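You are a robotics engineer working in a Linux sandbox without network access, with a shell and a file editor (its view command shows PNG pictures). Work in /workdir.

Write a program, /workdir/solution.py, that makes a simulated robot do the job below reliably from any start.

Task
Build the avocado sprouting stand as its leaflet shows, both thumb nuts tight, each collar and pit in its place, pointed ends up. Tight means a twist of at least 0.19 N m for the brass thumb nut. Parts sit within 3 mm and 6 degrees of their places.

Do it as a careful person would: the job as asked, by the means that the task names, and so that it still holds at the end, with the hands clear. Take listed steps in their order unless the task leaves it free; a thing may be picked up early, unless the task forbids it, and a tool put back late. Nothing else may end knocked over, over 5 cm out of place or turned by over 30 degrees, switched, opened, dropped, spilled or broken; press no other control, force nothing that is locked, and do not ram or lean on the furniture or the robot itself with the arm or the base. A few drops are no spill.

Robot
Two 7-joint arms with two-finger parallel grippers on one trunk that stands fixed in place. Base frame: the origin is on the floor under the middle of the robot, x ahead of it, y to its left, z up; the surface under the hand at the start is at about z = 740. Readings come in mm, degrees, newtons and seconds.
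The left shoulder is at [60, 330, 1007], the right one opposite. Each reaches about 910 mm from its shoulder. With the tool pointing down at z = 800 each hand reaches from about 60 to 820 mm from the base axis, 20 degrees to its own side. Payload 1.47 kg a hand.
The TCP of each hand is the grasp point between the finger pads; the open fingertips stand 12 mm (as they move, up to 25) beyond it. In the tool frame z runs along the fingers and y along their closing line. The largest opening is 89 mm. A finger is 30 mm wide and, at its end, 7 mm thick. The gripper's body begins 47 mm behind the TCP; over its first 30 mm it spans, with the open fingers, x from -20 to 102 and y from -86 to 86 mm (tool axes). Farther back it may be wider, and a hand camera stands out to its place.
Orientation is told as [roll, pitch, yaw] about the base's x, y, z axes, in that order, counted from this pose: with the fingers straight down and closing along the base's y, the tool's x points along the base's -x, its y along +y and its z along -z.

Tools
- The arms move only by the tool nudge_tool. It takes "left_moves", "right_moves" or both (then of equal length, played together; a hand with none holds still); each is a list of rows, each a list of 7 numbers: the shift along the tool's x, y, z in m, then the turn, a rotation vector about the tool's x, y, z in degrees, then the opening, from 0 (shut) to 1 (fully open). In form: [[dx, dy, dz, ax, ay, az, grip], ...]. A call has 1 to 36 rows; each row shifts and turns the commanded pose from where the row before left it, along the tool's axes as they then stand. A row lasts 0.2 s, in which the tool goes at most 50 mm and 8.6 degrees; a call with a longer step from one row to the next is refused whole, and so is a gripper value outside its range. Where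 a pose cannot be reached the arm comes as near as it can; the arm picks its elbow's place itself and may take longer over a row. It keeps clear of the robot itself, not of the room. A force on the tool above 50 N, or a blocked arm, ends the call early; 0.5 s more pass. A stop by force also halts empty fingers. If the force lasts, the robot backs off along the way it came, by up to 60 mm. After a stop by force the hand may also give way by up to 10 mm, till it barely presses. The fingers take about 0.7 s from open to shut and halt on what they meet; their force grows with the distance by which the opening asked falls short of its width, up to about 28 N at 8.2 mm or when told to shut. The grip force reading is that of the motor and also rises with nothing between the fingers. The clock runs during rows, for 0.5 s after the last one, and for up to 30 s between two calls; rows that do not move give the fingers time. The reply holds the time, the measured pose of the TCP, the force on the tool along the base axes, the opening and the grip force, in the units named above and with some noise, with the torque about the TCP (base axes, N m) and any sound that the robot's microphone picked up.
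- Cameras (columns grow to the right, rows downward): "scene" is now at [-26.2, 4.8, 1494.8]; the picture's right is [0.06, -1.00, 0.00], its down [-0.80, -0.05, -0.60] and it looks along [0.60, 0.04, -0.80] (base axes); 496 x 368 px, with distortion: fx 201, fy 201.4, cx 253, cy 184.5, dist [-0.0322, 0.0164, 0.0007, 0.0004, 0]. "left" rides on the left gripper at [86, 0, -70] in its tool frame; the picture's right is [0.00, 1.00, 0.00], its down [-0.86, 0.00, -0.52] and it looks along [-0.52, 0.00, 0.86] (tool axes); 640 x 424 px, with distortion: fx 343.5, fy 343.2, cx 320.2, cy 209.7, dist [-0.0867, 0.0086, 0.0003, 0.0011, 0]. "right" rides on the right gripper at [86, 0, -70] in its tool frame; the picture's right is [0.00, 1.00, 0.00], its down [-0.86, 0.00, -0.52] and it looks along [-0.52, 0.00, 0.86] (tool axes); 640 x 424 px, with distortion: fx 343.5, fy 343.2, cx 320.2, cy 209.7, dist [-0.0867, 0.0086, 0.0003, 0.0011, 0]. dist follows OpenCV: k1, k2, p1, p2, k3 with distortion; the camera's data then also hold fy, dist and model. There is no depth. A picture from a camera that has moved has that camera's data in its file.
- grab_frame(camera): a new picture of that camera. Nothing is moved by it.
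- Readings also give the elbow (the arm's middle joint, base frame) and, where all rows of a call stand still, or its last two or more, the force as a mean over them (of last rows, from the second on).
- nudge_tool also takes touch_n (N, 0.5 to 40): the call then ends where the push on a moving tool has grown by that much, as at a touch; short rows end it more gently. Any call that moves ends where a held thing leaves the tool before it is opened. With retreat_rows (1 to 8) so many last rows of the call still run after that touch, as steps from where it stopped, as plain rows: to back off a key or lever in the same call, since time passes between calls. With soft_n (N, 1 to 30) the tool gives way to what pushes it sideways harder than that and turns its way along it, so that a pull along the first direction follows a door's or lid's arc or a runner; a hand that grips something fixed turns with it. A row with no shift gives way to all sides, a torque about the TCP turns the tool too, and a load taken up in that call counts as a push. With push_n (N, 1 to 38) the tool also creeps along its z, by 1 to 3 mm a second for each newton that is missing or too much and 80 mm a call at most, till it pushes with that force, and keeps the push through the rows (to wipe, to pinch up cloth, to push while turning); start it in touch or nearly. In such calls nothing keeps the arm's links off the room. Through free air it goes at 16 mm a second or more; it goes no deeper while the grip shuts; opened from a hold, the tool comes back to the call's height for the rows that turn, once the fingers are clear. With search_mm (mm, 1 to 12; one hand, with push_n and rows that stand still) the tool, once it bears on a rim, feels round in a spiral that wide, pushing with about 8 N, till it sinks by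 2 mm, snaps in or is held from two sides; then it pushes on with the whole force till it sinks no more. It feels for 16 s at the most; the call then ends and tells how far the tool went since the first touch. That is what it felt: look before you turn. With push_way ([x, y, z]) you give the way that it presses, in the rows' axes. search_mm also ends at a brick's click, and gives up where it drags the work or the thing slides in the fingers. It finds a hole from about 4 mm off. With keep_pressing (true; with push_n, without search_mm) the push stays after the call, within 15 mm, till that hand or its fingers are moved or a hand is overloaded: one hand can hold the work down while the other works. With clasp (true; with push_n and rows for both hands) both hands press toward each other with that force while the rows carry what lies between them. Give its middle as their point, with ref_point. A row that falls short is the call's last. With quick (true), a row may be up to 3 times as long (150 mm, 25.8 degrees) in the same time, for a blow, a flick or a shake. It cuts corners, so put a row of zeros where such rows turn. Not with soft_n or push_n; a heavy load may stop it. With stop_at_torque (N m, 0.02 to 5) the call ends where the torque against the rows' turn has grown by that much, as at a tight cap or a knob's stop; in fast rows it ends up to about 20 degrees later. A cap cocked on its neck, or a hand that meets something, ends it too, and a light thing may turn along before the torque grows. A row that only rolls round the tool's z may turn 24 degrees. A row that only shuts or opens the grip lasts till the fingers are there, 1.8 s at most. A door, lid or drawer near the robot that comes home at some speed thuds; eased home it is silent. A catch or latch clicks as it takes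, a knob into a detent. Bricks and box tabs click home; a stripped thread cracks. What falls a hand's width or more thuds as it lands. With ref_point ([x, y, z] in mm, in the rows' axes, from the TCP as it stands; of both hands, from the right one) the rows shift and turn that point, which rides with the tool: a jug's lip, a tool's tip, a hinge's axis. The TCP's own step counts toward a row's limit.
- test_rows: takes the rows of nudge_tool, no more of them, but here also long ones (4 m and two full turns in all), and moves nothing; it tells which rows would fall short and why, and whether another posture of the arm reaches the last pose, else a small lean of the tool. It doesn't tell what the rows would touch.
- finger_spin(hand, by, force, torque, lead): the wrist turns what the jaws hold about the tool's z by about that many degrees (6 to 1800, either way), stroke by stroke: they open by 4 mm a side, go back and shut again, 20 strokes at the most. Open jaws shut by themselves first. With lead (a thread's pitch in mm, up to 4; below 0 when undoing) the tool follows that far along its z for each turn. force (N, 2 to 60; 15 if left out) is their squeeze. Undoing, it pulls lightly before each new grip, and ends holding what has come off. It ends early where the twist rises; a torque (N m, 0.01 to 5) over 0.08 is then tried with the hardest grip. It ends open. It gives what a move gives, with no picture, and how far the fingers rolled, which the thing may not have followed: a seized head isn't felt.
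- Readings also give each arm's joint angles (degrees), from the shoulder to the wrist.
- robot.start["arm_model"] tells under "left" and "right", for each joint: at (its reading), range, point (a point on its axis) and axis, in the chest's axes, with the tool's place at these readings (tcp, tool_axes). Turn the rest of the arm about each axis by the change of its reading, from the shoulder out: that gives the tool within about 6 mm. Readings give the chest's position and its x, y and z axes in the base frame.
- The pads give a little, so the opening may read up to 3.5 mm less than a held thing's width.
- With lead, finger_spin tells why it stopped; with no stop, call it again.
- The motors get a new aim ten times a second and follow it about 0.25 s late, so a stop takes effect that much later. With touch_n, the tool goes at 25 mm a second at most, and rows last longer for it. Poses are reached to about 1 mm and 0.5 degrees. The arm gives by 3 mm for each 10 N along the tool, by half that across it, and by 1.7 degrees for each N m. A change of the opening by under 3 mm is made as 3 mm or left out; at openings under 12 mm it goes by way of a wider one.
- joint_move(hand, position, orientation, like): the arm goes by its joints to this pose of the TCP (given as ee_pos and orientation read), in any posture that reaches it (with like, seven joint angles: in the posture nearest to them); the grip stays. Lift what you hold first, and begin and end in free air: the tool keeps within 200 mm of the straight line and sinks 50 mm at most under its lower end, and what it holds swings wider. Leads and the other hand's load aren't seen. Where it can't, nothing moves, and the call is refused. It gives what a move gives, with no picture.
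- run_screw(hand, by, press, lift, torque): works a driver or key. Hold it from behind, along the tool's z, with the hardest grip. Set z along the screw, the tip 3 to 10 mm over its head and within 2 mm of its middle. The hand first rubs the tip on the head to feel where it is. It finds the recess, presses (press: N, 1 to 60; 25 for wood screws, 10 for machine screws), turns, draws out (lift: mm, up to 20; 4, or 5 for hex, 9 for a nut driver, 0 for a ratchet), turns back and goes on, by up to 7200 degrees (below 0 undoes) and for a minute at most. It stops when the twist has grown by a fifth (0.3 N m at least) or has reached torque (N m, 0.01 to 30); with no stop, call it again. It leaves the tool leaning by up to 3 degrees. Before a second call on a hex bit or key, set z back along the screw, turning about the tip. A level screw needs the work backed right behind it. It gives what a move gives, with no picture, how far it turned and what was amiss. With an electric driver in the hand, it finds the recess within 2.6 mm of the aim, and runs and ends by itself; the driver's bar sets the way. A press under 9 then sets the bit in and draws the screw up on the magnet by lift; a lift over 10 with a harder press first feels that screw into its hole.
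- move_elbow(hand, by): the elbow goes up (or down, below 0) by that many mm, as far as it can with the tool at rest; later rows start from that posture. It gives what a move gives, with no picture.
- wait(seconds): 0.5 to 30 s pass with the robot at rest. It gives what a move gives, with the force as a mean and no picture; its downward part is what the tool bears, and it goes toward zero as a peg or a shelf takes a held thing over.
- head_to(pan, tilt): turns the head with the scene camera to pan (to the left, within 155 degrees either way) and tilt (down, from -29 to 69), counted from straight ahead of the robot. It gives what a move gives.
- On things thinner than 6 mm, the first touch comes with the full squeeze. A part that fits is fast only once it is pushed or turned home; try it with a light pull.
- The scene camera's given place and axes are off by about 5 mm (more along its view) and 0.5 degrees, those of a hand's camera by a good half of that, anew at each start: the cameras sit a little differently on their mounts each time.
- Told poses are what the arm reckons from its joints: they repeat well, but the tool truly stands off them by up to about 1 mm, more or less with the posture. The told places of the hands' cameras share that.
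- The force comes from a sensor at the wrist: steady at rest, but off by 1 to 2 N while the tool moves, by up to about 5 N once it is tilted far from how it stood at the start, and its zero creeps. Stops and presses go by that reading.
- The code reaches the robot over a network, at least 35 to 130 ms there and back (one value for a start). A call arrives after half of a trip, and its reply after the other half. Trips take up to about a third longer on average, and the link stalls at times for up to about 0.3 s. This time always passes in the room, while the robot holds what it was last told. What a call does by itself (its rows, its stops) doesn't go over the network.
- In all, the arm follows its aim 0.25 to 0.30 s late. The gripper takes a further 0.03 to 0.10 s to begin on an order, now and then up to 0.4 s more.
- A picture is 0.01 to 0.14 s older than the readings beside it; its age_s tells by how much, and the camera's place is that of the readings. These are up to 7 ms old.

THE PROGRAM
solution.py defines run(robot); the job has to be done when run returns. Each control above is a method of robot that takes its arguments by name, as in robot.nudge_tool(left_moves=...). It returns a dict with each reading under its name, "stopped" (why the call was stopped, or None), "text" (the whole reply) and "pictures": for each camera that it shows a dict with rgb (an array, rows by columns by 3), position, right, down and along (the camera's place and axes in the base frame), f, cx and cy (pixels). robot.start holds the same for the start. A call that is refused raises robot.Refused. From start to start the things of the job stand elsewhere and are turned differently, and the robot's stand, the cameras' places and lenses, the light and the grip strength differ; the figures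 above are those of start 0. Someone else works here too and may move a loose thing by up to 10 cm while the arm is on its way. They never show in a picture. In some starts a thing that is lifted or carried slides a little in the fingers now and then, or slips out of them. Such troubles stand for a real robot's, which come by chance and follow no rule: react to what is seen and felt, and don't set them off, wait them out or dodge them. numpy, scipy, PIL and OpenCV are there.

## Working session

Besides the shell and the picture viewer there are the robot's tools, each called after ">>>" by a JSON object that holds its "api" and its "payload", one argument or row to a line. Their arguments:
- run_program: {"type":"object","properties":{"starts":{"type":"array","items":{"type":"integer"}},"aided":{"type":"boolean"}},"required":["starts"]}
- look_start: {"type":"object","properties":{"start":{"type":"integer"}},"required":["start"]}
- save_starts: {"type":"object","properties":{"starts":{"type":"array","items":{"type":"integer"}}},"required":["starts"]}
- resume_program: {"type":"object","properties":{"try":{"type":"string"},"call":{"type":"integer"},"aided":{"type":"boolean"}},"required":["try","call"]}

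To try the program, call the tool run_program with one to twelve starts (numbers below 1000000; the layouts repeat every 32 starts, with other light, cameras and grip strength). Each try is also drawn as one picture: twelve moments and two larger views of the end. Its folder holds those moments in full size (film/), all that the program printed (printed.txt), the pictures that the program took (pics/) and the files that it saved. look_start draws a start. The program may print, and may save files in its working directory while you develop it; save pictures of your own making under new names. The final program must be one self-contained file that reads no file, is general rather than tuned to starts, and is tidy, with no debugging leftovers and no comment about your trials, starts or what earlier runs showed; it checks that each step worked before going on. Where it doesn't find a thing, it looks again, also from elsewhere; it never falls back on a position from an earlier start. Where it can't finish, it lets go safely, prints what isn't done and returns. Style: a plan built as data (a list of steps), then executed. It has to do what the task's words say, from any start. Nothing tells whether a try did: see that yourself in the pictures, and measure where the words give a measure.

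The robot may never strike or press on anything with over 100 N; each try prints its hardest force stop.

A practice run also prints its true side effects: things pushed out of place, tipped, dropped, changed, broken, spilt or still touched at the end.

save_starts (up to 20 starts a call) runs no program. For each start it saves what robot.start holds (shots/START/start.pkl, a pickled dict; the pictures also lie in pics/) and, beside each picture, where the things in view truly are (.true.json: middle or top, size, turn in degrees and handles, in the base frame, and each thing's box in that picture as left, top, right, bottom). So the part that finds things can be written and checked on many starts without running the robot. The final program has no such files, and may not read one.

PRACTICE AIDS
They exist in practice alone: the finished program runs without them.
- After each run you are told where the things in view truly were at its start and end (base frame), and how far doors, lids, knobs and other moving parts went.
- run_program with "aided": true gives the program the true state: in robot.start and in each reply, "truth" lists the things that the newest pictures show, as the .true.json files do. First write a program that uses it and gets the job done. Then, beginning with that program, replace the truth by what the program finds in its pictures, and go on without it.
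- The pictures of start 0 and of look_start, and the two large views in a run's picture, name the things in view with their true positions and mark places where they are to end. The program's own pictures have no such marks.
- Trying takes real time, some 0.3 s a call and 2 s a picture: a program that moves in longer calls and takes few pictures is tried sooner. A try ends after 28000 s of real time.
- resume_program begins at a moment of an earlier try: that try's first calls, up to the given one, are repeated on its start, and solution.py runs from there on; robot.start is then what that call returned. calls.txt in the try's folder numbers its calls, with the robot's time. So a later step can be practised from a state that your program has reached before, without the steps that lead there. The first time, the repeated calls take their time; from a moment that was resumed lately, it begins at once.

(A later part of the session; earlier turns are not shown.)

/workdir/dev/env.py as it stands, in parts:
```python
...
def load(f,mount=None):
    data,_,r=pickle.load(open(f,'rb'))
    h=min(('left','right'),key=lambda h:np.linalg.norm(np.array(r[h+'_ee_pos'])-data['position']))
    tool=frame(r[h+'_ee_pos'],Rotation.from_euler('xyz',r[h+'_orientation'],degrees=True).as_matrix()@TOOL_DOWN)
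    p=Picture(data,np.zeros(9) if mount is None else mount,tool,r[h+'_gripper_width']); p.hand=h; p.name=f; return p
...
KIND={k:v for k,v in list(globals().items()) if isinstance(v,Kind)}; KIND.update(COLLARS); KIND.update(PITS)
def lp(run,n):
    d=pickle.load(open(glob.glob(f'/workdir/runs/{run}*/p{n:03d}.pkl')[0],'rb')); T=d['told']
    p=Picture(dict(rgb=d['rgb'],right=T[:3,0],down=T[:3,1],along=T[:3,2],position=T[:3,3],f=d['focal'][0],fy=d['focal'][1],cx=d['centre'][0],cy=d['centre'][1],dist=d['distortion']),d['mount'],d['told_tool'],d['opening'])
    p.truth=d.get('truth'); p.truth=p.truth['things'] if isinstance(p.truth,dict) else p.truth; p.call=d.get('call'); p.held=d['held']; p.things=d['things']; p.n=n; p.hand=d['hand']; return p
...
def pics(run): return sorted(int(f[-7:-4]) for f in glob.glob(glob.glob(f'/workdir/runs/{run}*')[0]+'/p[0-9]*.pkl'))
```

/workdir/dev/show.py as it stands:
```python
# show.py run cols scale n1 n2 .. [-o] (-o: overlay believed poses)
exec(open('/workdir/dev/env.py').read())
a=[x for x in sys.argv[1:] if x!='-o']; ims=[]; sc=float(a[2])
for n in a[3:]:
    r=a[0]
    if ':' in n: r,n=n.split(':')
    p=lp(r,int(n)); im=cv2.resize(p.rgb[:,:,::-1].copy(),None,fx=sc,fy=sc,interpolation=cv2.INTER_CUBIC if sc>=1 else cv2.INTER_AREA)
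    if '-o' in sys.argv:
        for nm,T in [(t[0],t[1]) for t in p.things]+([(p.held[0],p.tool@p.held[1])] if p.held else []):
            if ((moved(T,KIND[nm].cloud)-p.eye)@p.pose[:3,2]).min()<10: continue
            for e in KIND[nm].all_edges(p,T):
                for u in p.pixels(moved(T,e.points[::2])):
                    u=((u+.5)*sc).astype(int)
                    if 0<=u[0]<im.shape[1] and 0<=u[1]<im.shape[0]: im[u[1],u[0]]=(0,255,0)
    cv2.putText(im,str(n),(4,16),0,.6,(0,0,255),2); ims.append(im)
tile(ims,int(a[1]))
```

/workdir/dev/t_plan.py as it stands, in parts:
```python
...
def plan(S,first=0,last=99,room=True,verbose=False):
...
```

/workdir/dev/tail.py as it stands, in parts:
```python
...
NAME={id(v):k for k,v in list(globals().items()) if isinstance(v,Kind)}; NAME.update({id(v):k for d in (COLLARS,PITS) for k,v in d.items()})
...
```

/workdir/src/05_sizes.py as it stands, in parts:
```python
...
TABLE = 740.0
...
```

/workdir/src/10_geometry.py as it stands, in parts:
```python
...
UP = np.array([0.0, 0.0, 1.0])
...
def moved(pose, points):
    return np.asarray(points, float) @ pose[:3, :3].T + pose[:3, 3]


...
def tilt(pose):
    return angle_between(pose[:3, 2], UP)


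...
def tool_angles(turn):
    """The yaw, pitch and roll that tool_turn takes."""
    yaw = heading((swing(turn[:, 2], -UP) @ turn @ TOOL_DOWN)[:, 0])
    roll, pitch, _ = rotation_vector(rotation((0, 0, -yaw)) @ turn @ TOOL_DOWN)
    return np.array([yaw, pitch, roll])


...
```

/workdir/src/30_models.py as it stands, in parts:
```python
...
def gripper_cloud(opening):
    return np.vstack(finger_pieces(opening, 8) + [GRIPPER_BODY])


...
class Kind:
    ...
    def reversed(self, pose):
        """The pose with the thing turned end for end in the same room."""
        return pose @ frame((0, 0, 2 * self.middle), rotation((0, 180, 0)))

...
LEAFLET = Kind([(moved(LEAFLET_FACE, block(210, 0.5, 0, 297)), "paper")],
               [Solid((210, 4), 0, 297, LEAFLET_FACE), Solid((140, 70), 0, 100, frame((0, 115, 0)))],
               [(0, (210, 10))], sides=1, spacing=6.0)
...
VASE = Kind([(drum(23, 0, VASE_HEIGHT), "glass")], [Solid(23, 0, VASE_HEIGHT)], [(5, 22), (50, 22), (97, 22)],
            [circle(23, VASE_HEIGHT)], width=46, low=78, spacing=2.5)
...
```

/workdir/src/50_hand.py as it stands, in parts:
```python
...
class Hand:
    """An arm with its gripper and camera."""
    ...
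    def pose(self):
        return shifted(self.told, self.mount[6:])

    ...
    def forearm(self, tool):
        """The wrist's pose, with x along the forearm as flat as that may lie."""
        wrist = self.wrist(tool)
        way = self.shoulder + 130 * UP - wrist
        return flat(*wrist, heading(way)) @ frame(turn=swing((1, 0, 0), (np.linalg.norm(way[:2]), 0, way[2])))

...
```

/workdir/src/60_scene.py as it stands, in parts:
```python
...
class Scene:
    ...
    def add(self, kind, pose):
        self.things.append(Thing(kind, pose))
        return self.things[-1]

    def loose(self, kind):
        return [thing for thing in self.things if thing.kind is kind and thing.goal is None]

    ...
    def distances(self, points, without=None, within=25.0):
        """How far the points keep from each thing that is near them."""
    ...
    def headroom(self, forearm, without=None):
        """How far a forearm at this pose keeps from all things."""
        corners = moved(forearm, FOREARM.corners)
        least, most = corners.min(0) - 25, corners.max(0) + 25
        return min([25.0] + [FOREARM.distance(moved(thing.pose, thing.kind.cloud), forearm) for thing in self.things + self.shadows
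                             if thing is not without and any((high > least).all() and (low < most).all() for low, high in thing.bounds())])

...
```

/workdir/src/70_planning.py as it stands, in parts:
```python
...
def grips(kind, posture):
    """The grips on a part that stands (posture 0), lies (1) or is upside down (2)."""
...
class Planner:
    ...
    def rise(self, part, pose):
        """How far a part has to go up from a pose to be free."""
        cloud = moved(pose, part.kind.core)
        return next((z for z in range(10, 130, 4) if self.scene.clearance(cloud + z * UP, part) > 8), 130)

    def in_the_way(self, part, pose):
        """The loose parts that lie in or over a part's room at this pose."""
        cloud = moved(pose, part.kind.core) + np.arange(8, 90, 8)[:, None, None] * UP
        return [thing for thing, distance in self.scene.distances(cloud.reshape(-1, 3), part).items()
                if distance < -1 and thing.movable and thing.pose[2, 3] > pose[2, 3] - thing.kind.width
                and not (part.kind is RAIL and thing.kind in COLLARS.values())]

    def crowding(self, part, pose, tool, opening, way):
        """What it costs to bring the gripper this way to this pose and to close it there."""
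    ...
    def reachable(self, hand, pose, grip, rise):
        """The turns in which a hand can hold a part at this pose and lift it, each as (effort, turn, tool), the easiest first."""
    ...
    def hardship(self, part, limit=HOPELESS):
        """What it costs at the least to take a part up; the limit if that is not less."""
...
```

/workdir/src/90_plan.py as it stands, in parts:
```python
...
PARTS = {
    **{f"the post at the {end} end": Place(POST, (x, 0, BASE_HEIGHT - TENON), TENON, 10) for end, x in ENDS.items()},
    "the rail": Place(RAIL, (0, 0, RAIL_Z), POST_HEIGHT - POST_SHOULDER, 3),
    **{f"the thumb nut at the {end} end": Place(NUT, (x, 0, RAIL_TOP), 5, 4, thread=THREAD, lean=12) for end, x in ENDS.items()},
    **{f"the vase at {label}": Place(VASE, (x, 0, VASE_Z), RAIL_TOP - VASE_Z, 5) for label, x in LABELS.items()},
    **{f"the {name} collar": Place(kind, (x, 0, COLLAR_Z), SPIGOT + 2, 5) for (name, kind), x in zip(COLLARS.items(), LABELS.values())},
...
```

```bash
cd /workdir && cat dev/t_step.py; cat dev/env.py; sed -n 55,80p src/70_planning.py; cat src/30_models.py
```

```text
# t_step.py RUN step [n]: plan from a saved state
import sys; sys.argv,A=sys.argv[:1],sys.argv[1:]
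__name__='x'; exec(open('/workdir/dev/t_plan.py').read())
d=pickle.load(open(glob.glob(f'/workdir/runs/{A[0]}*/s{int(A[1]):02d}.pkl')[0],'rb')); S=Scene(list(PARTS.values())); S.table=d['table']; S.clutter=d['clutter']
for n,v in d['things']:
    t=S.add(KIND[n],v['pose']); vars(t).update(v)
    if t.goal is not None: t.goal=[p.goal for p in PARTS.values() if p.kind is t.kind and np.allclose(p.goal,t.goal)][0]
    if n=='BASE': S.base=t
print(plan(S,int(A[1]),int(A[1])+int(A[2]) if len(A)>2 else int(A[1])+1,room=False,verbose=True))
import sys,glob,pickle,os,time,json
sys.path.insert(0,'/workdir/dev')
for _f in sorted(glob.glob('/workdir/src/*.py')): exec(compile(open(_f).read(),_f,'exec'))
from truth import layout,named
np.set_printoptions(precision=2,suppress=True,linewidth=200)
def load(f,mount=None):
    data,_,r=pickle.load(open(f,'rb'))
    h=min(('left','right'),key=lambda h:np.linalg.norm(np.array(r[h+'_ee_pos'])-data['position']))
    tool=frame(r[h+'_ee_pos'],Rotation.from_euler('xyz',r[h+'_orientation'],degrees=True).as_matrix()@TOOL_DOWN)
    p=Picture(data,np.zeros(9) if mount is None else mount,tool,r[h+'_gripper_width']); p.hand=h; p.name=f; return p
def draw(p,pose,edges,matches=None,scale=2,im=None):
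    if im is None: im=cv2.resize(p.rgb[:,:,::-1].copy(),None,fx=scale,fy=scale,interpolation=cv2.INTER_CUBIC)
    f=lambda u:(int((u[0]+.5)*scale),int((u[1]+.5)*scale))
    for e in edges:
        for u in p.pixels(moved(pose,e.points)): cv2.circle(im,f(np.clip(u,-5000,5000)),1,(0,255,0),-1)
    if matches is not None:
        for u in matches.targets: cv2.circle(im,f(u),1,(0,0,255),-1)
    return im
def tile(ims,cols,out='/workdir/pics/m.png'):
    H=max(i.shape[0] for i in ims);W=max(i.shape[1] for i in ims)
    ims=[np.pad(i,((0,H-i.shape[0]),(0,W-i.shape[1]),(0,0))) for i in ims]
    while len(ims)%cols: ims.append(np.zeros_like(ims[0]))
    cv2.imwrite(out,np.vstack([np.hstack(ims[i:i+cols]) for i in range(0,len(ims),cols)]))
def dd(s): return f'/workdir/runs/007_start33' if s==33 else f'/workdir/runs/008_start{s}'
SURV=(33,34,35,39,41,42,48,50,55)
def survey(s,cal=False,names=('near','far','midfar','midnear')):
    C=pickle.load(open('/workdir/dev/cal.pkl','rb')); out=[]
    for h in ('left','right'):
        m=np.r_[C[(s,h)][0],0,0,0] if cal else np.zeros(9)
        out+=[load(f'{dd(s)}/{h}_{n}.pkl',m) for n in names if os.path.exists(f'{dd(s)}/{h}_{n}.pkl')]
    return out
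KIND={k:v for k,v in list(globals().items()) if isinstance(v,Kind)}; KIND.update(COLLARS); KIND.update(PITS)
def lp(run,n):
    d=pickle.load(open(glob.glob(f'/workdir/runs/{run}*/p{n:03d}.pkl')[0],'rb')); T=d['told']
    p=Picture(dict(rgb=d['rgb'],right=T[:3,0],down=T[:3,1],along=T[:3,2],position=T[:3,3],f=d['focal'][0],fy=d['focal'][1],cx=d['centre'][0],cy=d['centre'][1],dist=d['distortion']),d['mount'],d['told_tool'],d['opening'])
    p.truth=d.get('truth'); p.truth=p.truth['things'] if isinstance(p.truth,dict) else p.truth; p.call=d.get('call'); p.held=d['held']; p.things=d['things']; p.n=n; p.hand=d['hand']; return p
def six(T): return np.r_[T[:3,3],rotation_vector(T[:3,:3])]

def scene_of(p):
    S=Scene()
    for n,T,g in p.things:
        t=S.add(KIND[n],T); t.goal=g; t.name=n
        if n=='BASE': S.base=t
    return S
def pics(run): return sorted(int(f[-7:-4]) for f in glob.glob(glob.glob(f'/workdir/runs/{run}*')[0]+'/p[0-9]*.pkl'))
                     cost + abs(skew) + 40 * (pitch in behind_leaves) + 5 * (pitch < 10))
                for inset, skews, cost in ((2.7, (0,), 0), (1.2, (0,), 20), (2.7, (15, 30), 10), (-0.3, (0,), 50))
                for skew in either_way(skews) if posture or not skew for pitch in either_way(pitches)]
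    if posture and kind.height < 30:
        return [Grip(pinch_on(kind, pitch, aside, 3.0), turns, abs(aside)) for aside in either_way((0, 4, 8, 11))
                for pitch in either_way((55, 60, 35, 30) if posture == 1 else (150, 145, 125, 120))]
    if kind is STAKE:
        return [Grip(frame((0, 0, -24 * lying)) @ grip_on(kind, pitch, lying=lying), turns, 60 * (lying > posture) + 50 * (pitch not in TIP_IN_VIEW))
                for lying in (False, True)[posture > 0:] for pitch in either_way(range(30 * lying, 71, 10))]
    return [Grip(grip_on(kind, pitch, lying=posture > 0), turns) for pitch in either_way(pitches)]


class Stance:
    """One way for a hand to be at a part: the tool's pose, how wide the fingers are and which way they leave."""

    def __init__(self, cost, turn, tool, opening, way):
        self.cost, self.turn, self.tool, self.opening, self.way = cost, turn, tool, opening, way


class Move:
    """How one hand takes a part up and sets it down, in its place (final) or on the table."""

    def __init__(self, part, goal, hand, grip, pick, place):
        self.part, self.goal, self.hand, self.grip, self.pick, self.place = part, goal, hand, grip, pick, place
        self.cost = grip.cost + pick.cost + place.cost
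        self.final = True
# ---------------------------------------------------------------- shapes


def finger_reach(opening):
    """How far the fingertips stand beyond the TCP; they swing forward on their links as they close."""
    return math.sqrt(55.0 ** 2 - (opening / 2 - 8.9) ** 2) - 30.0


def finger_pieces(opening, spacing=1e9):
    """The fingers as convex pieces in the tool's frame."""
    tip, inner = finger_reach(opening) - 1.5, opening / 2
    pieces = [lattice((-15, 15), (inner, inner + 7), (tip - 38, tip), spacing),
              lattice((-12, 12), (inner + 7, inner + 13), (tip - 40, tip - 10), spacing),
              lattice((-15, 15), (inner + 3, inner + 20), (tip - 54, tip - 35), spacing),
              lattice((-10, 10), (inner + 16, inner + 34), (tip - 66, tip - 44), 2 * spacing),
              lattice((-9, 9), (inner + 30, inner + 46), (tip - 84, tip - 56), 2 * spacing)]
    return pieces + [p * (1, -1, 1) for p in pieces]


GRIPPER_BODY = np.vstack([lattice((-21, 28), (-52, 52), (-80, -47), 14), lattice((-38, 38), (-52, 52), (-160, -80), 25),
                          lattice((-58, -33), (-20, 20), (-120, -82), 14), lattice((74, 110), (-16, 16), (-100, -62), 14),
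                          lattice((38, 74), (-6, 6), (-122, -92), 16)]
                         + [ring(46, z, count=12) for z in (-180, -210, -240, -270)])


@functools.lru_cache(maxsize=None)
def gripper_cloud(opening):
    return np.vstack(finger_pieces(opening, 8) + [GRIPPER_BODY])


def drum(radius, low, high, centre=(0.0, 0.0)):
    return np.vstack([ring(radius, low, centre), ring(radius, high, centre)])


def block(half_x, half_y, low, high, centre=(0.0, 0.0)):
    return np.vstack([rectangle(half_x, half_y, low, centre), rectangle(half_x, half_y, high, centre)])


class Solid:
    """An upright cylinder (one half size) or box (two) that the grippers keep clear of."""

    def __init__(self, halves, low, high, seat=np.eye(4)):
        self.halves = np.atleast_1d(np.array(halves, float))
        self.half_height = (high - low) / 2
        self.seat = seat @ frame((0, 0, (low + high) / 2))
        self.corners = moved(self.seat, block(self.halves[0], self.halves[-1], -self.half_height, self.half_height))

    def distance(self, points, pose):
        return float(self.distances(points, pose).min())

    def distances(self, points, pose):
        """How far each point is from this solid; below zero if inside."""
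        q = np.abs(moved(inverse(pose @ self.seat), points))
        sides = np.linalg.norm(q[:, :2], axis=1, keepdims=True) if len(self.halves) == 1 else q[:, :2]
        beyond = np.c_[sides - self.halves, q[:, 2] - self.half_height]
        return np.linalg.norm(np.maximum(beyond, 0), axis=1) + np.minimum(beyond.max(1), 0)

    def cloud(self, spacing=14):
        h = self.half_height
        if len(self.halves) == 2:
            return moved(self.seat, lattice(*[(-half, half) for half in self.halves], (-h, h), spacing))
        rings = [ring(self.halves[0], z, count=4 + int(self.halves[0] / 2)) for z in np.linspace(-h, h, 2 + int(h / 8))]
        return moved(self.seat, np.vstack(rings))


FOREARM = Solid((150, 78), -48, 48, frame((100, 0, 0)))


def creases(half_x, half_y, low, high):
    """The twelve edges of a box."""
    foot, top = rectangle(half_x, half_y, low), rectangle(half_x, half_y, high)
    return [loop_edges(foot, "any", 3.0), loop_edges(top, "any", 3.0)] + [
        loop_edges(np.array(ends), "any", 6.0) for ends in zip(foot, top)]


def circle(radius, z, centre=(0.0, 0.0)):
    return loop_edges(ring(radius, z, centre, 72 if radius > 8 else 24), "any", 5.0)


class Kind:
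    """What a sort of thing looks like and how it is held.

    pieces: its convex pieces, each with the colour layer that shows it (or None).
    solids: the room that it takes up. foliage: the room that its leaves may take up.
    slices: (height, half sizes) of level cuts through it, to find it by.
    lines: its creases and rims.
    rims: outlines of dark holes in its upper face. bores: (radius, from, to, centre) of holes to see through.
    width: its width between the pads. low: the height on it that the fingers reach down to.
    sides: in how many turns about its axis it is the same (0 if round). seen: the least merit of a fit that shows it.
    """

    def __init__(self, pieces, solids, slices=(), lines=(), rims=(), bores=(), width=0.0, low=0.0, sides=0, spacing=1.5,
                 layer=None, foliage=(), seen=0.9):
        self.pieces, self.slices, self.lines, self.rims, self.bores = pieces, slices, lines, rims, bores
        self.solids = [*solids, *foliage]
        self.width, self.low, self.sides, self.spacing, self.seen = width, low, sides, spacing, seen
        self.layer = layer or pieces[0][1]
        self.height = max(points[:, 2].max() for points, _ in pieces)
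        self.core, self.cloud = (np.vstack([solid.cloud() for solid in group]) for group in (solids, self.solids))
        self.middle = PIT_BELLY if self.layer == "pit" else (pieces[0][0][:, 2].min() + pieces[0][0][:, 2].max()) / 2

    @property
    def stands(self):
        """Whether it stands safely on the bare table."""
        return self.layer != "pit" and self.height < 3 * self.width

    def lying(self):
        """Its pose on its side, pointing along x, with its middle over the origin."""
        return frame((-self.middle, 0, self.width / 2), rotation((0, 90, 0)))

    def reversed(self, pose):
        """The pose with the thing turned end for end in the same room."""
        return pose @ frame((0, 0, 2 * self.middle), rotation((0, 180, 0)))

    def shape(self, pose):
        return [moved(pose, points) for points, _ in self.pieces]

    def outline(self, picture, pose):
        edges = outline_edges(picture, pose, self.pieces, self.spacing)
        eye = moved(inverse(pose), picture.eye)
        for corners in self.rims:
            if eye[2] > corners[0, 2] + 15:
                edges.append(loop_edges(corners, "dark", 1.0, 1.5 if len(corners) == 4 else 0.0))
        for radius, low, high, centre in self.bores:
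            bore = loop_edges(ring(radius, high, centre, 48), self.layer, 4.0, inward=False)
            wall_in_view = np.sum((bore.points[:, :2] - centre) * (eye - bore.points)[:, :2], 1) < 0
            bore.points[wall_in_view, 2] = low
            through = bore.points + (eye - bore.points) * ((low + high - 2 * bore.points[:, 2:]) / (eye[2] - bore.points[:, 2:]))
            edges.append(bore.where(np.linalg.norm(through[:, :2] - centre, axis=1) < radius))
        return edges

    def all_edges(self, picture, pose):
        """Its outline, with the creases and rims that it does not hide itself."""
        edges, eye = self.outline(picture, pose), moved(inverse(pose), picture.eye)
        for line in self.lines:
            sight = line.points + np.geomspace(2, 120, 16)[:, None, None] * unit(eye - line.points)
            depths = np.min([solid.distances(sight.reshape(-1, 3), np.eye(4)) for solid in self.solids], 0)
            edges.append(line.where((depths.reshape(sight.shape[:2]) > -0.5).all(0) | (self.layer == "glass")))
        return edges


def collar_kind(colour):
    return Kind([(drum(28, SPIGOT, COLLAR_HEIGHT), colour), (drum(19.5, 0, SPIGOT), None)],
                [Solid(28, SPIGOT, COLLAR_HEIGHT), Solid(19.5, 0, SPIGOT)], [(15, 27)],
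                [circle(28, COLLAR_HEIGHT), circle(28, SPIGOT), circle(22, COLLAR_HEIGHT), circle(19.5, 0), circle(11, 0)],
                width=56, low=3.5)


def pit_kind(root, stem, leaves):
    """Root and shoot grow crooked, so only their nearer halves count as its outline."""
    pieces = [(np.vstack([ring(radius, z, count=24) for z, radius in PIT_PROFILE]), "pit")]
    solids = [Solid(12, 0, 6), Solid(17.5, 6, 27), Solid(12, 27, 43)]
    if stem:
        pieces += [(drum(2, -root / 2, 0), "root"), (drum(1.8, 43, 43 + stem / 2), "stem"),
                   (drum(2, -root, -root / 2), None), (drum(1.8, 43 + stem / 2, 43 + stem), None)]
        solids += [Solid(4, -root, 0), Solid(4, 43, 43 + stem)]
    if leaves:
        pieces.append((drum(leaves / 2, 43 + stem, 58 + stem), None))
    return Kind(pieces, solids, [(PIT_BELLY, 16)], width=35, foliage=[Solid(leaves, 43 + stem, 63 + stem)] if leaves else [])


def board_kind(half_x, half_y, height, layer="pine", circles=(), **more):
    return Kind([(block(half_x, half_y, 0, height), layer)], [Solid((half_x, half_y), 0, height)], [(height, (half_x, half_y))],
                creases(half_x, half_y, 0, height) + [circle(radius, height, centre) for radius, centre in circles],
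                **{"sides": 2, "spacing": 3.0, **more})


VASE_HOLES = [(BORE, (x, 0)) for x in (-VASE_X, 0, VASE_X)]
LEAFLET_FACE = frame((0, -10, 0), rotation((-28, 0, 0)))
LEAFLET = Kind([(moved(LEAFLET_FACE, block(210, 0.5, 0, 297)), "paper")],
               [Solid((210, 4), 0, 297, LEAFLET_FACE), Solid((140, 70), 0, 100, frame((0, 115, 0)))],
               [(0, (210, 10))], sides=1, spacing=6.0)
REST = board_kind(141, 39, 6)
REST.solids += [Solid((5, 39), 6, 17.5, frame((x, 0, 0))) for x in (-110, 110)]
HOLDER = board_kind(48, 20, 20)
RACK = board_kind(100, 25.5, 52, width=51, low=40)
BASE = board_kind(147, 42, BASE_HEIGHT, "walnut", VASE_HOLES, width=84, low=3, sides=1,
                  rims=[rectangle(7.25, 7.25, BASE_HEIGHT, (x, 0)) for x in (-POST_X, POST_X)]
                  + [ring(3.5, BASE_HEIGHT, STAKE_SPOT, 16)])
RAIL = board_kind(145, 30, RAIL_THICKNESS, "walnut", VASE_HOLES + [(3.5, at) for at in (STAKE_SPOT, (-POST_X, 0), (POST_X, 0))],
                  width=60, low=1.5, sides=1, bores=[(radius, 0, RAIL_THICKNESS, centre) for radius, centre in VASE_HOLES])
STAND = Kind([*BASE.pieces, (block(145, 30, RAIL_Z, RAIL_TOP), "walnut")], [*BASE.solids, Solid((145, 30), RAIL_Z, RAIL_TOP)],
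             BASE.slices, BASE.lines + [Edges(line.points + RAIL_Z * UP, line.tangents, "any") for line in RAIL.lines[:-2]],
             bores=[(radius, RAIL_Z, RAIL_TOP, centre) for radius, centre in VASE_HOLES], sides=1, spacing=3.0)
STAND_ROOM = Solid((147, 36), 0, RAIL_TOP)
POST = Kind([(block(9.8, 9.8, TENON, POST_SHOULDER), "dark"), (block(6.8, 6.8, 1, TENON), "any"),
             (drum(3, POST_SHOULDER, POST_HEIGHT), "any")],
            [Solid((7, 7), 0, TENON), Solid((10, 10), TENON, POST_SHOULDER), Solid(3, POST_SHOULDER, POST_HEIGHT)],
            [(30, 10), (50, 10), (68, 10)], creases(9.8, 9.8, TENON, POST_SHOULDER), width=20, low=48, sides=4, layer="walnut")
NUT = Kind([(np.vstack([drum(12, 3.8, 14.6), ring(11, 16)]), "brass"), (drum(7.3, 0, 4), None)], [Solid(12, 3.8, 16), Solid(7.3, 0, 4)],
           [(12, 12)], [circle(11, 16), circle(3.5, 0)], width=24, low=3.5)
VASE = Kind([(drum(23, 0, VASE_HEIGHT), "glass")], [Solid(23, 0, VASE_HEIGHT)], [(5, 22), (50, 22), (97, 22)],
            [circle(23, VASE_HEIGHT)], width=46, low=78, spacing=2.5)
STAKE = Kind([(drum(3, 0, STAKE_LENGTH), "bamboo")], [Solid(3, 0, STAKE_LENGTH)], [], [circle(3, 0), circle(3, STAKE_LENGTH)],
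             width=6, low=176, spacing=2.5, seen=1.15)
COLLARS = {colour: collar_kind(colour) for colour in ("white", "teal", "yellow")}
PITS = {"bare": pit_kind(0, 0, 0), "sprouted": pit_kind(26, 24, 0), "leafy": pit_kind(39, 58, 23)}
STOCK = {POST: 2, RAIL: 1, NUT: 2, VASE: 3, STAKE: 1, **dict.fromkeys([*COLLARS.values(), *PITS.values()], 1)}
```

```bash
cd /workdir && cat dev/t_plan.py && cat > dev/t_now.py <<'E'
# t_now.py RUN pic step [n]: plan from the things noted with a picture
import sys; sys.argv,A=sys.argv[:1],sys.argv[1:]
__name__='x'; exec(open('/workdir/dev/t_plan.py').read())
def state(run,n):
    d=pickle.load(open(sorted(glob.glob(f'/workdir/runs/{run}*/s[0-9]*.pkl'))[-1],'rb')); S=Scene(list(PARTS.values())); S.table=d['table']; S.clutter=d['clutter']
    for name,T,g in lp(run,n if n>0 else pics(run)[n]).things:
        t=S.add(KIND[name],T)
        if g is not None: t.goal=[p.goal for p in PARTS.values() if p.kind is t.kind and np.allclose(p.goal,g)][0]
        if name=='BASE': S.base=t
    return S
if len(A)>2:
    S=state(A[0],int(A[1])); print(plan(S,int(A[2]),int(A[2])+(int(A[3]) if len(A)>3 else 1),room=False,verbose=True))
E
python dev/t_now.py 021_start169 -1 7; python dev/t_now.py 021_start178 -1 7;  python dev/t_now.py 021_start181 -1 6 2
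```

```text
# t_plan.py layouts.. : plan whole job on truth scenes (both leafy directions)
exec(open('/workdir/dev/env.py').read())
NAME={id(v):k for k,v in KIND.items()}
class L0:
    reply={f'{h}_{k}':v for h,sg in(('left',1),('right',-1)) for k,v in (('ee_pos',[412,330*sg,1046]),('orientation',[0,31,180]),('gripper_width',88.8))}
def truth_scene(s,sign=0):
    L=layout(s); S=Scene(); S.table=np.array([[235,-590],[1000,-590],[1000,650],[235,650]],np.float32)
    for t in L:
        n=t['name']; x,y,z=t['centre']; F=flat(x,y,TABLE,t['yaw'])
        if n=='sprouting stand base': S.base=S.add(BASE,F)
        elif n=='stand post': S.add(POST,shifted(F,5*UP))
        elif n=='vase rail': S.add(RAIL,shifted(F,(z-744.5+1)*UP))
        elif n=='glass vase': S.add(VASE,F)
        elif 'collar' in n: S.add(COLLARS[n.split()[0]],F)
        elif 'nut' in n: S.add(NUT,F)
        elif n=='rail rest': S.add(REST,F)
        elif n.startswith('bare'):
            R=S.add(RACK,F@frame((10,0,0))).pose
            for k,nm in((PITS['bare'],'bare'),(PITS['sprouted'],'sprouted'),(STAKE,'stake')): S.add(k,R@frame(RACK_SEATS[nm]))
        elif n.startswith('leafy'):
            d=compass(t['yaw']-90+180*sign); S.add(PITS['leafy'],frame(np.array([x,y,max(z,757.5)])-41*d,swing(UP,d)))
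    P=[p.pose for p in S.loose(POST)]
    if len(P)==2: S.add(HOLDER,flat(*(P[0]+P[1])[:2,3]/2,TABLE,heading(P[1][:3,3]-P[0][:3,3])))
    for y in (0,60,120,180,-60,-120):
        T=flat(798,S.base.pose[1,3]+y,TABLE,-90)
        if S.clearance(moved(T,LEAFLET.cloud)+[0,0,10])>2: S.add(LEAFLET,T); break
    return S
def desc(m): return f"{NAME[id(m.part.kind)][:4]}{'' if m.final else '>T'}:{m.hand.name[0]}{tool_angles(m.pick.tool[:3,:3])[1]:.0f}/{tool_angles(m.place.tool[:3,:3])[1]:.0f}c{m.cost:.0f}"
def do(PL,m):
    if m.part.kind in (RACK,BASE):
        d=(m.goal-m.part.pose)[:2,3].round(); PL.scene.carry(m.part,m.goal); return str(d)
    h=m.hand; h.aim=shifted(m.pick.tool,PL.rise(m.part,m.part.pose)*UP); h.part=m.part; h.hold=inverse(m.grip.tool); h.asked=m.part.kind.width; L0.reply[h.name+'_gripper_width']=h.asked
    try: PL.route(h,shifted(m.place.tool,PL.rise(m.part,m.goal)*UP)); r=''
    except Trouble: r='NOROUTE'
    h.part=None; m.part.pose=m.goal; return r
def plan(S,first=0,last=99,room=True,verbose=False):
    PL=Planner(S,[Hand(L0,'left',1),Hand(L0,'right',-1)]); out=[]; places=list(PARTS.values()); t0=time.time(); slow=0
    for _ in range(4*room):
        m=PL.room_making(places)
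        if not m: break
        out.append('ROOM '+desc(m)+do(PL,m))
    for pl in places[first:last]:
        if not S.loose(pl.kind): out.append('no'+NAME[id(pl.kind)]); S.add(pl.kind,S.base.pose@pl.goal).goal=pl.goal; continue
        for _ in range(5):
            t1=time.time(); m=PL.next_move(S.loose(pl.kind),S.base.pose@pl.goal,pl.kind is NUT); slow=max(slow,time.time()-t1)
            if not m: out.append('FAIL '+NAME[id(pl.kind)]); p=S.loose(pl.kind)[0]; p.pose=S.base.pose@pl.goal; p.goal=pl.goal; break
            r=do(PL,m)
            if verbose or r or m.cost>45 or not m.final and m.part.kind is not NUT: out.append(desc(m)+r)
            if m.final: m.part.goal=pl.goal; break
            if tilt(m.goal)>45 and m.part.kind.height<30 or m.goal[2,3]>745 and m.part.kind.stands: m.part.pose=shifted(m.goal,-TURNING_ROOM*UP)
        else: out.append('LOOP')
    return ' '.join(out)+' [%.0fs max %.0f]'%(time.time()-t0,slow)
def real_scene(s):
    for f in sorted(glob.glob('/workdir/runs/01[4-9]*/s00.pkl')+glob.glob('/workdir/runs/0[2-9]*/[rs]00.pkl')+glob.glob('/workdir/scenes/*/s00.pkl')):
        if int(f.split('start')[-1].split('/')[0])%32==s:
            d=pickle.load(open(f,'rb')); S=Scene(); S.table=d['table']
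            for n,v in d['things']:
                t=S.add(KIND[n],v['pose'])
                if n=='BASE': S.base=t
            return S
if __name__=='__main__':
  for s in map(int,sys.argv[1:]):
        S=real_scene(s); print(s,'R' if S else 'T',plan(S or truth_scene(s,0)),flush=True)
FAIL VASE [10s max 10]
FAIL VASE [2s max 2]
FAIL VASE FAIL VASE [15s max 14]
```

```bash
cd /workdir && cat > /tmp/w.py <<'E'
import sys; sys.argv=sys.argv[:1]
exec(open('/workdir/dev/t_now.py').read())
for run in ('021_start169','021_start178','021_start181'):
    S=state(run,-1); PL=Planner(S,[Hand(L0,'left',1),Hand(L0,'right',-1)])
    print(run,'base',S.base.pose[:3,3],'leaflets',[t.pose[:3,3].round() for t in S.loose(LEAFLET)])
    for v in S.loose(VASE):
        if tilt(v.pose)<45: continue
        print(' vase',v.pose[:3,3],v.pose[:3,2],'in way',PL.in_the_way(v,v.pose),'rise',PL.rise(v,v.pose),'hard',PL.hardship(v))
        for P in (v.pose,VASE.reversed(v.pose)):
          v.pose=P; print('  hard',PL.hardship(v))
          for g in grips(VASE,1):
            for h in PL.hands:
                o=PL.reachable(h,v.pose,g,14)
                if o:
                    e,t,tool=o[0]
                    pts=moved(tool,gripper_cloud(68))
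                    print('   ',round(tool_angles(g.tool[:3,:3])[1]),h.name,len(o),'eff %.0f'%e,'crowd %.0f'%min(PL.crowding(v,v.pose,x[2],op,w) for x in o for op in (68,58) for w in (UP,-x[2][:3,2])),'tab %.1f'%(pts[:,2].min()-TABLE),{NAME[id(k.kind)]:round(d) for k,d in S.distances(pts,v,12).items()},'head %.0f'%S.headroom(h.forearm(tool),v))
E
python /tmp/w.py; python dev/show.py 021_start169 3 0.7 -1 2>/dev/null; ls runs/021_start169/film | head -20
```

```text
021_start169 base [645.6   40.71 739.99] leaflets [array([806.,  42., 740.])]
 vase [690.03 241.33 761.25] [ 0.61 -0.8   0.01] in way [] rise 10 hard 23.406011989350315
  hard 23.406011989350315
    60 right 2 eff 32 crowd inf tab -16.4 {'LEAFLET': -4, 'BASE': -5, 'RAIL': -4, 'VASE': 2} head -31
    70 left 5 eff 14 crowd inf tab -6.2 {'LEAFLET': -1, 'BASE': 1, 'RAIL': -3, 'VASE': 2} head 25
    70 right 4 eff 23 crowd inf tab -11.1 {'LEAFLET': 3, 'BASE': -9, 'RAIL': 0, 'VASE': -6} head -1
    -70 right 2 eff 25 crowd inf tab -11.1 {'LEAFLET': 12, 'BASE': -9, 'RAIL': -4, 'POST': -2, 'NUT': -5, 'VASE': -4} head -1
    80 left 7 eff 5 crowd 14 tab 1.8 {'LEAFLET': 12, 'BASE': 12, 'RAIL': 6, 'VASE': -1} head 25
    80 right 4 eff 17 crowd inf tab -9.3 {'LEAFLET': 12, 'BASE': -11, 'RAIL': -2, 'POST': 12, 'NUT': 12, 'VASE': -17} head 10
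    -80 left 1 eff 13 crowd 7 tab 8.4 {'LEAFLET': 12, 'RAIL': 1, 'VASE': 9} head 25
    -80 right 4 eff 18 crowd inf tab -9.3 {'LEAFLET': 12, 'BASE': -11, 'RAIL': -4, 'POST': 0, 'NUT': -4, 'VASE': -17} head 10
  hard 3.8626595187482353
    -60 left 12 eff 8 crowd 0 tab 10.0 {} head 25
    -50 left 13 eff 13 crowd 0 tab 8.3 {} head 25
    70 left 3 eff 8 crowd 0 tab 12.0 {'RAIL': 12, 'NUT': 12} head 25
    70 right 3 eff 25 crowd inf tab -16.1 {'BASE': 0, 'RAIL': -4, 'POST': 1, 'NUT': -4, 'VASE': 12} head 25
    -70 left 12 eff 4 crowd 0 tab 12.0 {'RAIL': 12, 'NUT': 12} head 25
    40 left 3 eff 29 crowd inf tab -17.7 {} head 0
    -40 left 13 eff 19 crowd 0 tab 7.0 {} head 25
    80 left 5 eff 6 crowd 0 tab 14.4 {'BASE': 12, 'RAIL': 5, 'POST': 10, 'NUT': 12} head 25
    80 right 4 eff 18 crowd inf tab -10.4 {'BASE': -8, 'RAIL': -4, 'POST': -1, 'NUT': -2, 'VASE': 9} head 25
    -80 left 11 eff 2 crowd 0 tab 14.4 {'BASE': 12, 'RAIL': 5, 'POST': 10, 'NUT': 12} head 25
    -80 right 4 eff 20 crowd inf tab -10.4 {'BASE': -8, 'RAIL': -1, 'POST': -4, 'NUT': -3, 'VASE': -7} head 25
021_start178 base [651.91 -33.17 740.04] leaflets [array([806., -63., 740.]), array([803., 792., 740.])]
 vase [726.75 104.59 762.66] [-0.07 -1.   -0.01] in way [] rise 22 hard 170.0
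  hard 170.0
    60 left 4 eff 15 crowd inf tab -9.1 {'BASE': -11, 'RAIL': -4, 'VASE': -20} head 25
    60 right 5 eff 13 crowd inf tab -3.5 {'BASE': -11, 'RAIL': -4, 'VASE': -21} head 25
    -60 right 8 eff 9 crowd inf tab 9.9 {'LEAFLET': 12, 'BASE': -10, 'RAIL': -4, 'VASE': -20} head 25
    50 left 3 eff 26 crowd inf tab -15.1 {'BASE': -11, 'RAIL': -4, 'NUT': 9, 'VASE': -22} head 25
    50 right 7 eff 16 crowd inf tab 6.2 {'LEAFLET': 12, 'BASE': -9, 'RAIL': -2, 'VASE': -22} head 25
    -50 right 8 eff 14 crowd inf tab 8.2 {'LEAFLET': 12, 'BASE': -9, 'RAIL': -4, 'VASE': -22} head 25
    70 left 6 eff 9 crowd inf tab -1.6 {'BASE': -11, 'RAIL': -4, 'VASE': -22} head 25
    70 right 2 eff 8 crowd inf tab 4.9 {'LEAFLET': 12, 'BASE': -10, 'RAIL': -4, 'VASE': -22} head 25
    -70 right 8 eff 6 crowd inf tab 4.9 {'LEAFLET': 12, 'BASE': -10, 'RAIL': -4, 'VASE': -20} head 25
    40 right 7 eff 22 crowd inf tab -18.8 {'LEAFLET': 12, 'BASE': -11, 'RAIL': -4, 'POST': 12, 'NUT': 8, 'VASE': -22} head 1
    -40 right 9 eff 21 crowd inf tab 6.9 {'LEAFLET': 12, 'BASE': -10, 'RAIL': -4, 'NUT': 11, 'VASE': -22} head -7
    80 left 7 eff 6 crowd inf tab 0.6 {'BASE': -11, 'RAIL': -4, 'VASE': -20} head 25
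    80 right 3 eff 7 crowd inf tab 7.2 {'LEAFLET': 12, 'BASE': -11, 'RAIL': -4, 'VASE': -19} head 25
    -80 left 2 eff 9 crowd inf tab 0.6 {'BASE': -11, 'RAIL': -4, 'VASE': -13, 'NUT': 6} head 25
    -80 right 8 eff 4 crowd inf tab 7.2 {'LEAFLET': 12, 'BASE': -11, 'RAIL': -4, 'VASE': -16} head 25
  hard 170.0
    60 left 7 eff 10 crowd inf tab 4.6 {'LEAFLET': 12, 'BASE': -10, 'RAIL': 5, 'POST': 1, 'NUT': 11} head 25
    -60 left 7 eff 9 crowd inf tab 11.5 {'LEAFLET': 12, 'BASE': -4, 'RAIL': 0, 'POST': 1, 'NUT': 7} head 25
    50 left 8 eff 14 crowd inf tab 2.9 {'LEAFLET': 12, 'BASE': -10, 'RAIL': 12, 'POST': 5, 'NUT': 12} head 25
    -50 left 7 eff 14 crowd inf tab 9.8 {'LEAFLET': 11, 'BASE': -5, 'RAIL': 10, 'POST': 6, 'NUT': 12} head 25
    70 left 8 eff 7 crowd inf tab 6.6 {'LEAFLET': 12, 'BASE': -10, 'RAIL': -3, 'POST': -4, 'NUT': 3} head 25
    70 right 2 eff 37 crowd inf tab -23.6 {'BASE': -11, 'RAIL': -3, 'POST': -1, 'NUT': -5} head 25
    -70 left 8 eff 6 crowd inf tab 6.6 {'LEAFLET': 12, 'BASE': -10, 'RAIL': -2, 'POST': -4, 'NUT': -4} head 25
    40 left 8 eff 20 crowd inf tab -13.7 {'LEAFLET': 12, 'BASE': -9, 'RAIL': 12, 'POST': 5, 'NUT': 12} head 25
    -40 left 5 eff 21 crowd inf tab 8.4 {'LEAFLET': 7, 'BASE': -7, 'RAIL': 12, 'POST': 8, 'NUT': 12} head 25
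    80 left 8 eff 5 crowd inf tab 8.9 {'LEAFLET': 12, 'BASE': -10, 'RAIL': -4, 'POST': -7, 'NUT': -4} head 25
    80 right 4 eff 15 crowd inf tab -8.8 {'BASE': -11, 'RAIL': -3, 'POST': -9, 'NUT': -3} head 25
    -80 left 8 eff 4 crowd inf tab 8.9 {'LEAFLET': 12, 'BASE': -10, 'RAIL': -4, 'POST': -7, 'VASE': 12, 'NUT': -4} head 25
021_start181 base [633.71  31.03 740.01] leaflets [array([806.,  -9., 741.]), array([808., 856., 741.])]
 vase [715.58 -37.22 761.78] [ 0.63 -0.78 -0.  ] in way [] rise 22 hard 170.0
  hard 170.0
    60 right 4 eff 18 crowd inf tab -8.9 {'LEAFLET': -4, 'RACK': -15, 'yellow': -5} head 11
    50 right 2 eff 31 crowd inf tab -18.4 {'LEAFLET': 1, 'RACK': -16, 'bare': -1, 'sprouted': 9, 'STAKE': 7, 'yellow': -5} head -18
    70 right 6 eff 11 crowd inf tab -7.1 {'LEAFLET': -4, 'RACK': -9, 'yellow': -5} head 25
    80 right 6 eff 6 crowd inf tab 0.9 {'LEAFLET': -4, 'RACK': 5, 'yellow': -5} head 25
    -80 right 1 eff 9 crowd inf tab 0.9 {'LEAFLET': -4, 'RACK': 5, 'yellow': -5} head 25
  hard 170.0
    60 right 7 eff 10 crowd inf tab 3.6 {'BASE': -3, 'POST': 7, 'NUT': 12, 'VASE': 4, 'RAIL': -4} head 25
    -60 left 11 eff 7 crowd inf tab 10.6 {'BASE': -1, 'POST': 12, 'NUT': 12, 'RAIL': -4} head 25
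    -60 right 7 eff 10 crowd inf tab 3.6 {'BASE': -3, 'POST': 7, 'NUT': 12, 'RAIL': -4} head 25
    50 right 7 eff 15 crowd inf tab 2.0 {'BASE': -10, 'NUT': 12, 'VASE': -3, 'RAIL': -4} head 25
    -50 left 13 eff 12 crowd inf tab 8.9 {'BASE': -3, 'VASE': 12, 'RAIL': -4} head 14
    -50 right 6 eff 15 crowd inf tab 2.0 {'BASE': -6, 'NUT': 12, 'VASE': 12, 'RAIL': -4} head 25
    70 right 8 eff 7 crowd inf tab 5.7 {'BASE': -3, 'POST': 0, 'NUT': 9, 'VASE': 12, 'RAIL': -4} head 25
    -70 left 10 eff 4 crowd inf tab 12.7 {'LEAFLET': 12, 'BASE': 0, 'POST': 7, 'NUT': 12, 'RAIL': -4} head 25
    -70 right 8 eff 6 crowd inf tab 5.7 {'BASE': -3, 'POST': 0, 'NUT': 9, 'RAIL': -4} head 25
    40 right 7 eff 21 crowd inf tab -15.9 {'BASE': -11, 'VASE': -5, 'RAIL': -4} head 25
    -40 left 13 eff 18 crowd inf tab 7.5 {'BASE': -2, 'VASE': -10, 'RAIL': -4} head 6
    -40 right 4 eff 21 crowd inf tab 0.6 {'BASE': -5, 'VASE': -5, 'RAIL': -4} head 25
    80 right 8 eff 5 crowd inf tab 8.0 {'BASE': -2, 'POST': -1, 'NUT': 4, 'RAIL': -4} head 25
    -80 left 8 eff 4 crowd inf tab 8.0 {'BASE': -2, 'POST': -1, 'NUT': 4, 'RAIL': -4} head 25
    -80 right 8 eff 4 crowd inf tab 8.0 {'BASE': -2, 'POST': -1, 'NUT': 4, 'RAIL': -4} head 25
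 vase [699.52 206.22 761.88] [ 0.49 -0.87  0.01] in way [] rise 10 hard 16.707062932097504
  hard 16.707062932097504
    60 right 4 eff 20 crowd inf tab -11.9 {'LEAFLET': -2, 'BASE': -3, 'VASE': 12, 'RAIL': 1} head -4
    -60 right 2 eff 21 crowd inf tab -11.9 {'LEAFLET': 12, 'BASE': -3, 'VASE': -8, 'RAIL': 1} head -4
    50 right 3 eff 27 crowd inf tab -13.3 {'LEAFLET': -4, 'BASE': 1, 'RAIL': 3, 'VASE': 12} head -9
    70 left 5 eff 13 crowd inf tab -5.4 {'LEAFLET': 12, 'BASE': 3, 'VASE': 12, 'RAIL': -3} head 25
    70 right 5 eff 14 crowd inf tab -5.4 {'LEAFLET': 12, 'BASE': 3, 'VASE': 12, 'RAIL': -3} head 25
    -70 right 5 eff 15 crowd inf tab -5.4 {'LEAFLET': 12, 'BASE': 3, 'VASE': 8, 'NUT': 5, 'RAIL': -3} head 25
    80 left 7 eff 6 crowd 3 tab 2.6 {'LEAFLET': 12, 'VASE': 4, 'RAIL': 8} head 25
    80 right 5 eff 12 crowd inf tab -3.4 {'LEAFLET': 12, 'BASE': 2, 'VASE': -1, 'RAIL': -2} head 25
    -80 left 2 eff 11 crowd 3 tab 2.6 {'LEAFLET': 12, 'VASE': 4, 'NUT': 12, 'RAIL': 7} head 25
    -80 right 5 eff 12 crowd inf tab -3.4 {'LEAFLET': 12, 'BASE': 2, 'POST': 12, 'VASE': -1, 'NUT': 3, 'RAIL': -2} head 25
  hard 29.09620833269851
    60 right 1 eff 38 crowd inf tab -27.5 {'BASE': -4, 'POST': 2, 'HOLDER': 5, 'VASE': 12, 'NUT': -2, 'RAIL': -3} head 25
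    -60 left 11 eff 8 crowd 20 tab 10.6 {'BASE': 0, 'POST': 9, 'NUT': 12, 'RAIL': 7} head 25
    50 left 3 eff 24 crowd inf tab -14.4 {'BASE': -2, 'POST': 12, 'NUT': 9, 'RAIL': 4} head 25
    -50 left 12 eff 13 crowd 29 tab 8.9 {'BASE': 2, 'NUT': 12, 'RAIL': 12} head 25
    70 left 3 eff 8 crowd 53 tab 12.6 {'BASE': -1, 'POST': 1, 'NUT': 8, 'RAIL': 0} head 25
    70 right 4 eff 23 crowd inf tab -15.5 {'BASE': -9, 'POST': -4, 'VASE': 5, 'NUT': -3, 'RAIL': -4} head 25
    -70 left 11 eff 4 crowd 53 tab 12.6 {'BASE': -1, 'POST': 1, 'NUT': 8, 'RAIL': -1} head 25
    40 left 5 eff 23 crowd inf tab -18.6 {'BASE': -3, 'NUT': 12, 'RAIL': 12} head 25
    -40 left 13 eff 19 crowd inf tab 7.6 {'BASE': 1, 'NUT': 12, 'RAIL': 12} head 25
    80 left 5 eff 6 crowd inf tab 15.0 {'BASE': -3, 'POST': -6, 'NUT': -3, 'RAIL': -4} head 25
    80 right 4 eff 16 crowd inf tab -9.8 {'BASE': -11, 'POST': -7, 'VASE': -8, 'NUT': 0, 'RAIL': -4} head 25
    -80 left 10 eff 2 crowd inf tab 15.0 {'BASE': -3, 'POST': -6, 'NUT': -3, 'RAIL': -4} head 25
00_0s.png
01_26s.png
02_51s.png
03_81s.png
04_139s.png
05_175s.png
06_208s.png
07_263s.png
08_451s.png
09_654s.png
10_807s.png
11_941s.png
```

```bash
cd /workdir
for s in 166 174 175 176 180; do python dev/sum.py 021_start$s | cut -c1-420; done; grep -h -B0 "left the tool" runs/0*/log.txt | grep -v "^   *[lr][a-z]* joints" | cut -c1-150 | head -30; for f in runs/0*/log.txt; do n=$(grep -c "slipped out" $f); m=$(grep -c "^STEP" $f); [ $m -gt 8 -o $n -gt 0 ] && echo -n "$(basename $(dirname $f)):$n/$m "; done
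```

```text
== 021_start166 L6 step14 END t1244 cpu 73 pics 151 The stand is built. 
   pecks POST4 RAIL1 
    4:relay NUT; 4:fingers did not close on part; 4:relay NUT; 4:sits1; 11:sits2; 11:part does not sit right; 12:sits2; 12:part does not sit right; 13:relay leafy; 13:sits2; 13:part does not sit right; 14:sits1
== 021_start174 L14 step14 END t1226 cpu 123 pics 146 The stand is built. 
   pecks POST1 
    0:relay RACK; 0:board is not where it was slid to; 3:sits1; 4:relay NUT; 4:sits1; 12:sits2; 12:part does not sit right; 13:relay leafy
== 021_start175 L15 step14 END t1278 cpu 117 pics 145 The stand is built. 
   pecks VASE1 STAK2 
    0:relay RACK; 0:relay leafy; 4:relay NUT; 4:sits1; 12:sits2; 12:part does not sit right; 13:sits2; 13:part does not sit right; 14:part is not where it was seen
== 021_start176 L16 step11 END t1346 cpu 86 pics 173 The stand is built. 
   pecks POST1 VASE16! VASE1 
    0:relay BASE; 3:sits1; 4:relay NUT; 6:part has shifted; 11:sits2; 11:part does not sit right; 12:sits2; 12:part does not sit right; 13:part slipped out of fingers; 13:relay leafy; 14:sits1; 14:sits2; 14:part does not sit right; 11:sits2; 11:part does not sit right; 11:sits2; 11:part does not sit right
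== 021_start180 L20 step14 END t1124 cpu 72 pics 134 The stand is built. 
   pecks POST2 VASE1 VASE1 VASE1 STAK1 
    4:relay NUT; 13:relay leafy; 14:part is not where it was seen; 14:stand is not where it was
  #182 t629 l nudge_ n14  p[596.7 291.4 965.8] a[-178.5   10.     0. ] F[ 0.6  0.1 -0.2] w36.4 STOP row 4: the held thing left the tool q[ 10   6  -5 
TROUBLE the left hand did not get to its pose (stopped in row 4 (left hand): the held thing left the tool; the commanded pose is now the measured one)
--
  #105 t197 l nudge_ n13  p[586.8 227.4 882.8] a[172.5  -0.1   0. ] F[ 0.  -0.5 -0.4] w14.0 STOP row 11: the held thing left the tool q[  7  18   4 10
--
  #219 t579 r nudge_ n11  p[426.   27.  883.4] a[-137.9   -0.1    0.2] F[-0.7 -0.7 -0.4] w13.6 STOP row 4: the held thing left the tool q[ 39  13   6 
--
  #522 t1294 r nudge_ n32  p[ 401.6 -184.7  976.8] a[-90.5  51.1   0.1] F[ 0.5 -0.4  1.3] w24.8 STOP row 6: the held thing left the tool q[ 72 -58 -68
--
  #402 t1002 r nudge_ n6  p[645.3   1.5 922.6] a[118.4 -36.4  -9.9] F[ 1.5 -1.   2.2] w23.8 STOP row 4: the held thing left the tool 
--
  #64 t122 r nudge_ n12  p[632.4 -83.7 871.7] a[-174.5   -0.     0.3] F[ 0.  -0.3 -0.7] w10.4 STOP row 11: the held thing left the tool q[-112  -63  1
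--
  #101 t196 l nudge_ n3  p[ 458.2 -187.4  789.6] a[107.8   0.2  -0.2] F[-0.3 -0.1 -0.2] w43.5 STOP row 3: the held thing left the tool 
--
  #686 t1815 r nudge_ n20  p[ 646.6 -155.5 1010.9] a[-82.5 -12.2   0.1] F[-1.  -0.5  0.1] w27.5 STOP row 7: the held thing left the tool q[ -7  39  47
TROUBLE the right hand did not get to its pose (stopped in row 7 (right hand): the held thing left the tool; the commanded pose is now the measured on
--
  #623 t1409 r nudge_ n36 {'touch_n': 3} p[ 677.1   79.  1001.4] a[142.6  60.    0.1] F[-0.2 -0.2  0.3] w0.0 STOP row 17: the held thing left the tool
--
  #132 t391 l nudge_ n18  p[710.  210.8 891.8] a[172.5   9.9   0. ] F[ 0.2  0.8 -0.1] w14.0 STOP row 6: the held thing left the tool q[ 6 34  6 86 -5 
--
  #113 t229 r nudge_ n16  p[437.3 -13.5 872.9] a[176.6   3.8 -12.7] F[-0.3 -0.2 -0.3] w49.9 STOP row 4: the held thing left the tool q[-31  14  70 131
--
  #207 t698 l nudge_ n12  p[672.  264.7 979.7] a[-179.8   -0.1   -0.1] F[-0.5  0.  -1. ] w35.5 STOP row 4: the held thing left the tool q[ 9 29 -4 75 
--
  #404 t996 r nudge_ n18  p[ 783.5 -418.   974.7] a[114.7  24.   -0.2] F[-0.3 -0.4 -0.1] w24.5 STOP row 6: the held thing left the tool q[ 13  52 -30 
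--
  #373 t1070 r nudge_ n8  p[732.7 -17.5 968.6] a[-148.3   19.8    0.1] F[-0.1  0.2  0. ] w36.4 STOP row 4: the held thing left the tool q[ -2  53  52 
--
012_start2:1/15 012_start4:0/9 014_start64:3/14 014_start67:1/14 014_start70:0/14 014_start71:0/13 017_start100:0/21 017_start96:1/17 018_start101:1/19 018_start104:0/18 018_start107:0/18 018_start97:0/18 018_start98:0/18 019_start131:0/22 019_start135:0/14 019_start140:0/22 019_start141:0/13 019_start155:0/22 019_start158:1/22 020_start166:1/6 020_start169:1/4 020_start177:0/16 020_start178:0/10 020_start179:0/16 021_start166:0/16 021_start169:1/9 021_start174:0/16 021_start175:0/16 021_start176:1/17 021_start178:1/9 021_start180:0/16 021_start181:4/8 
```

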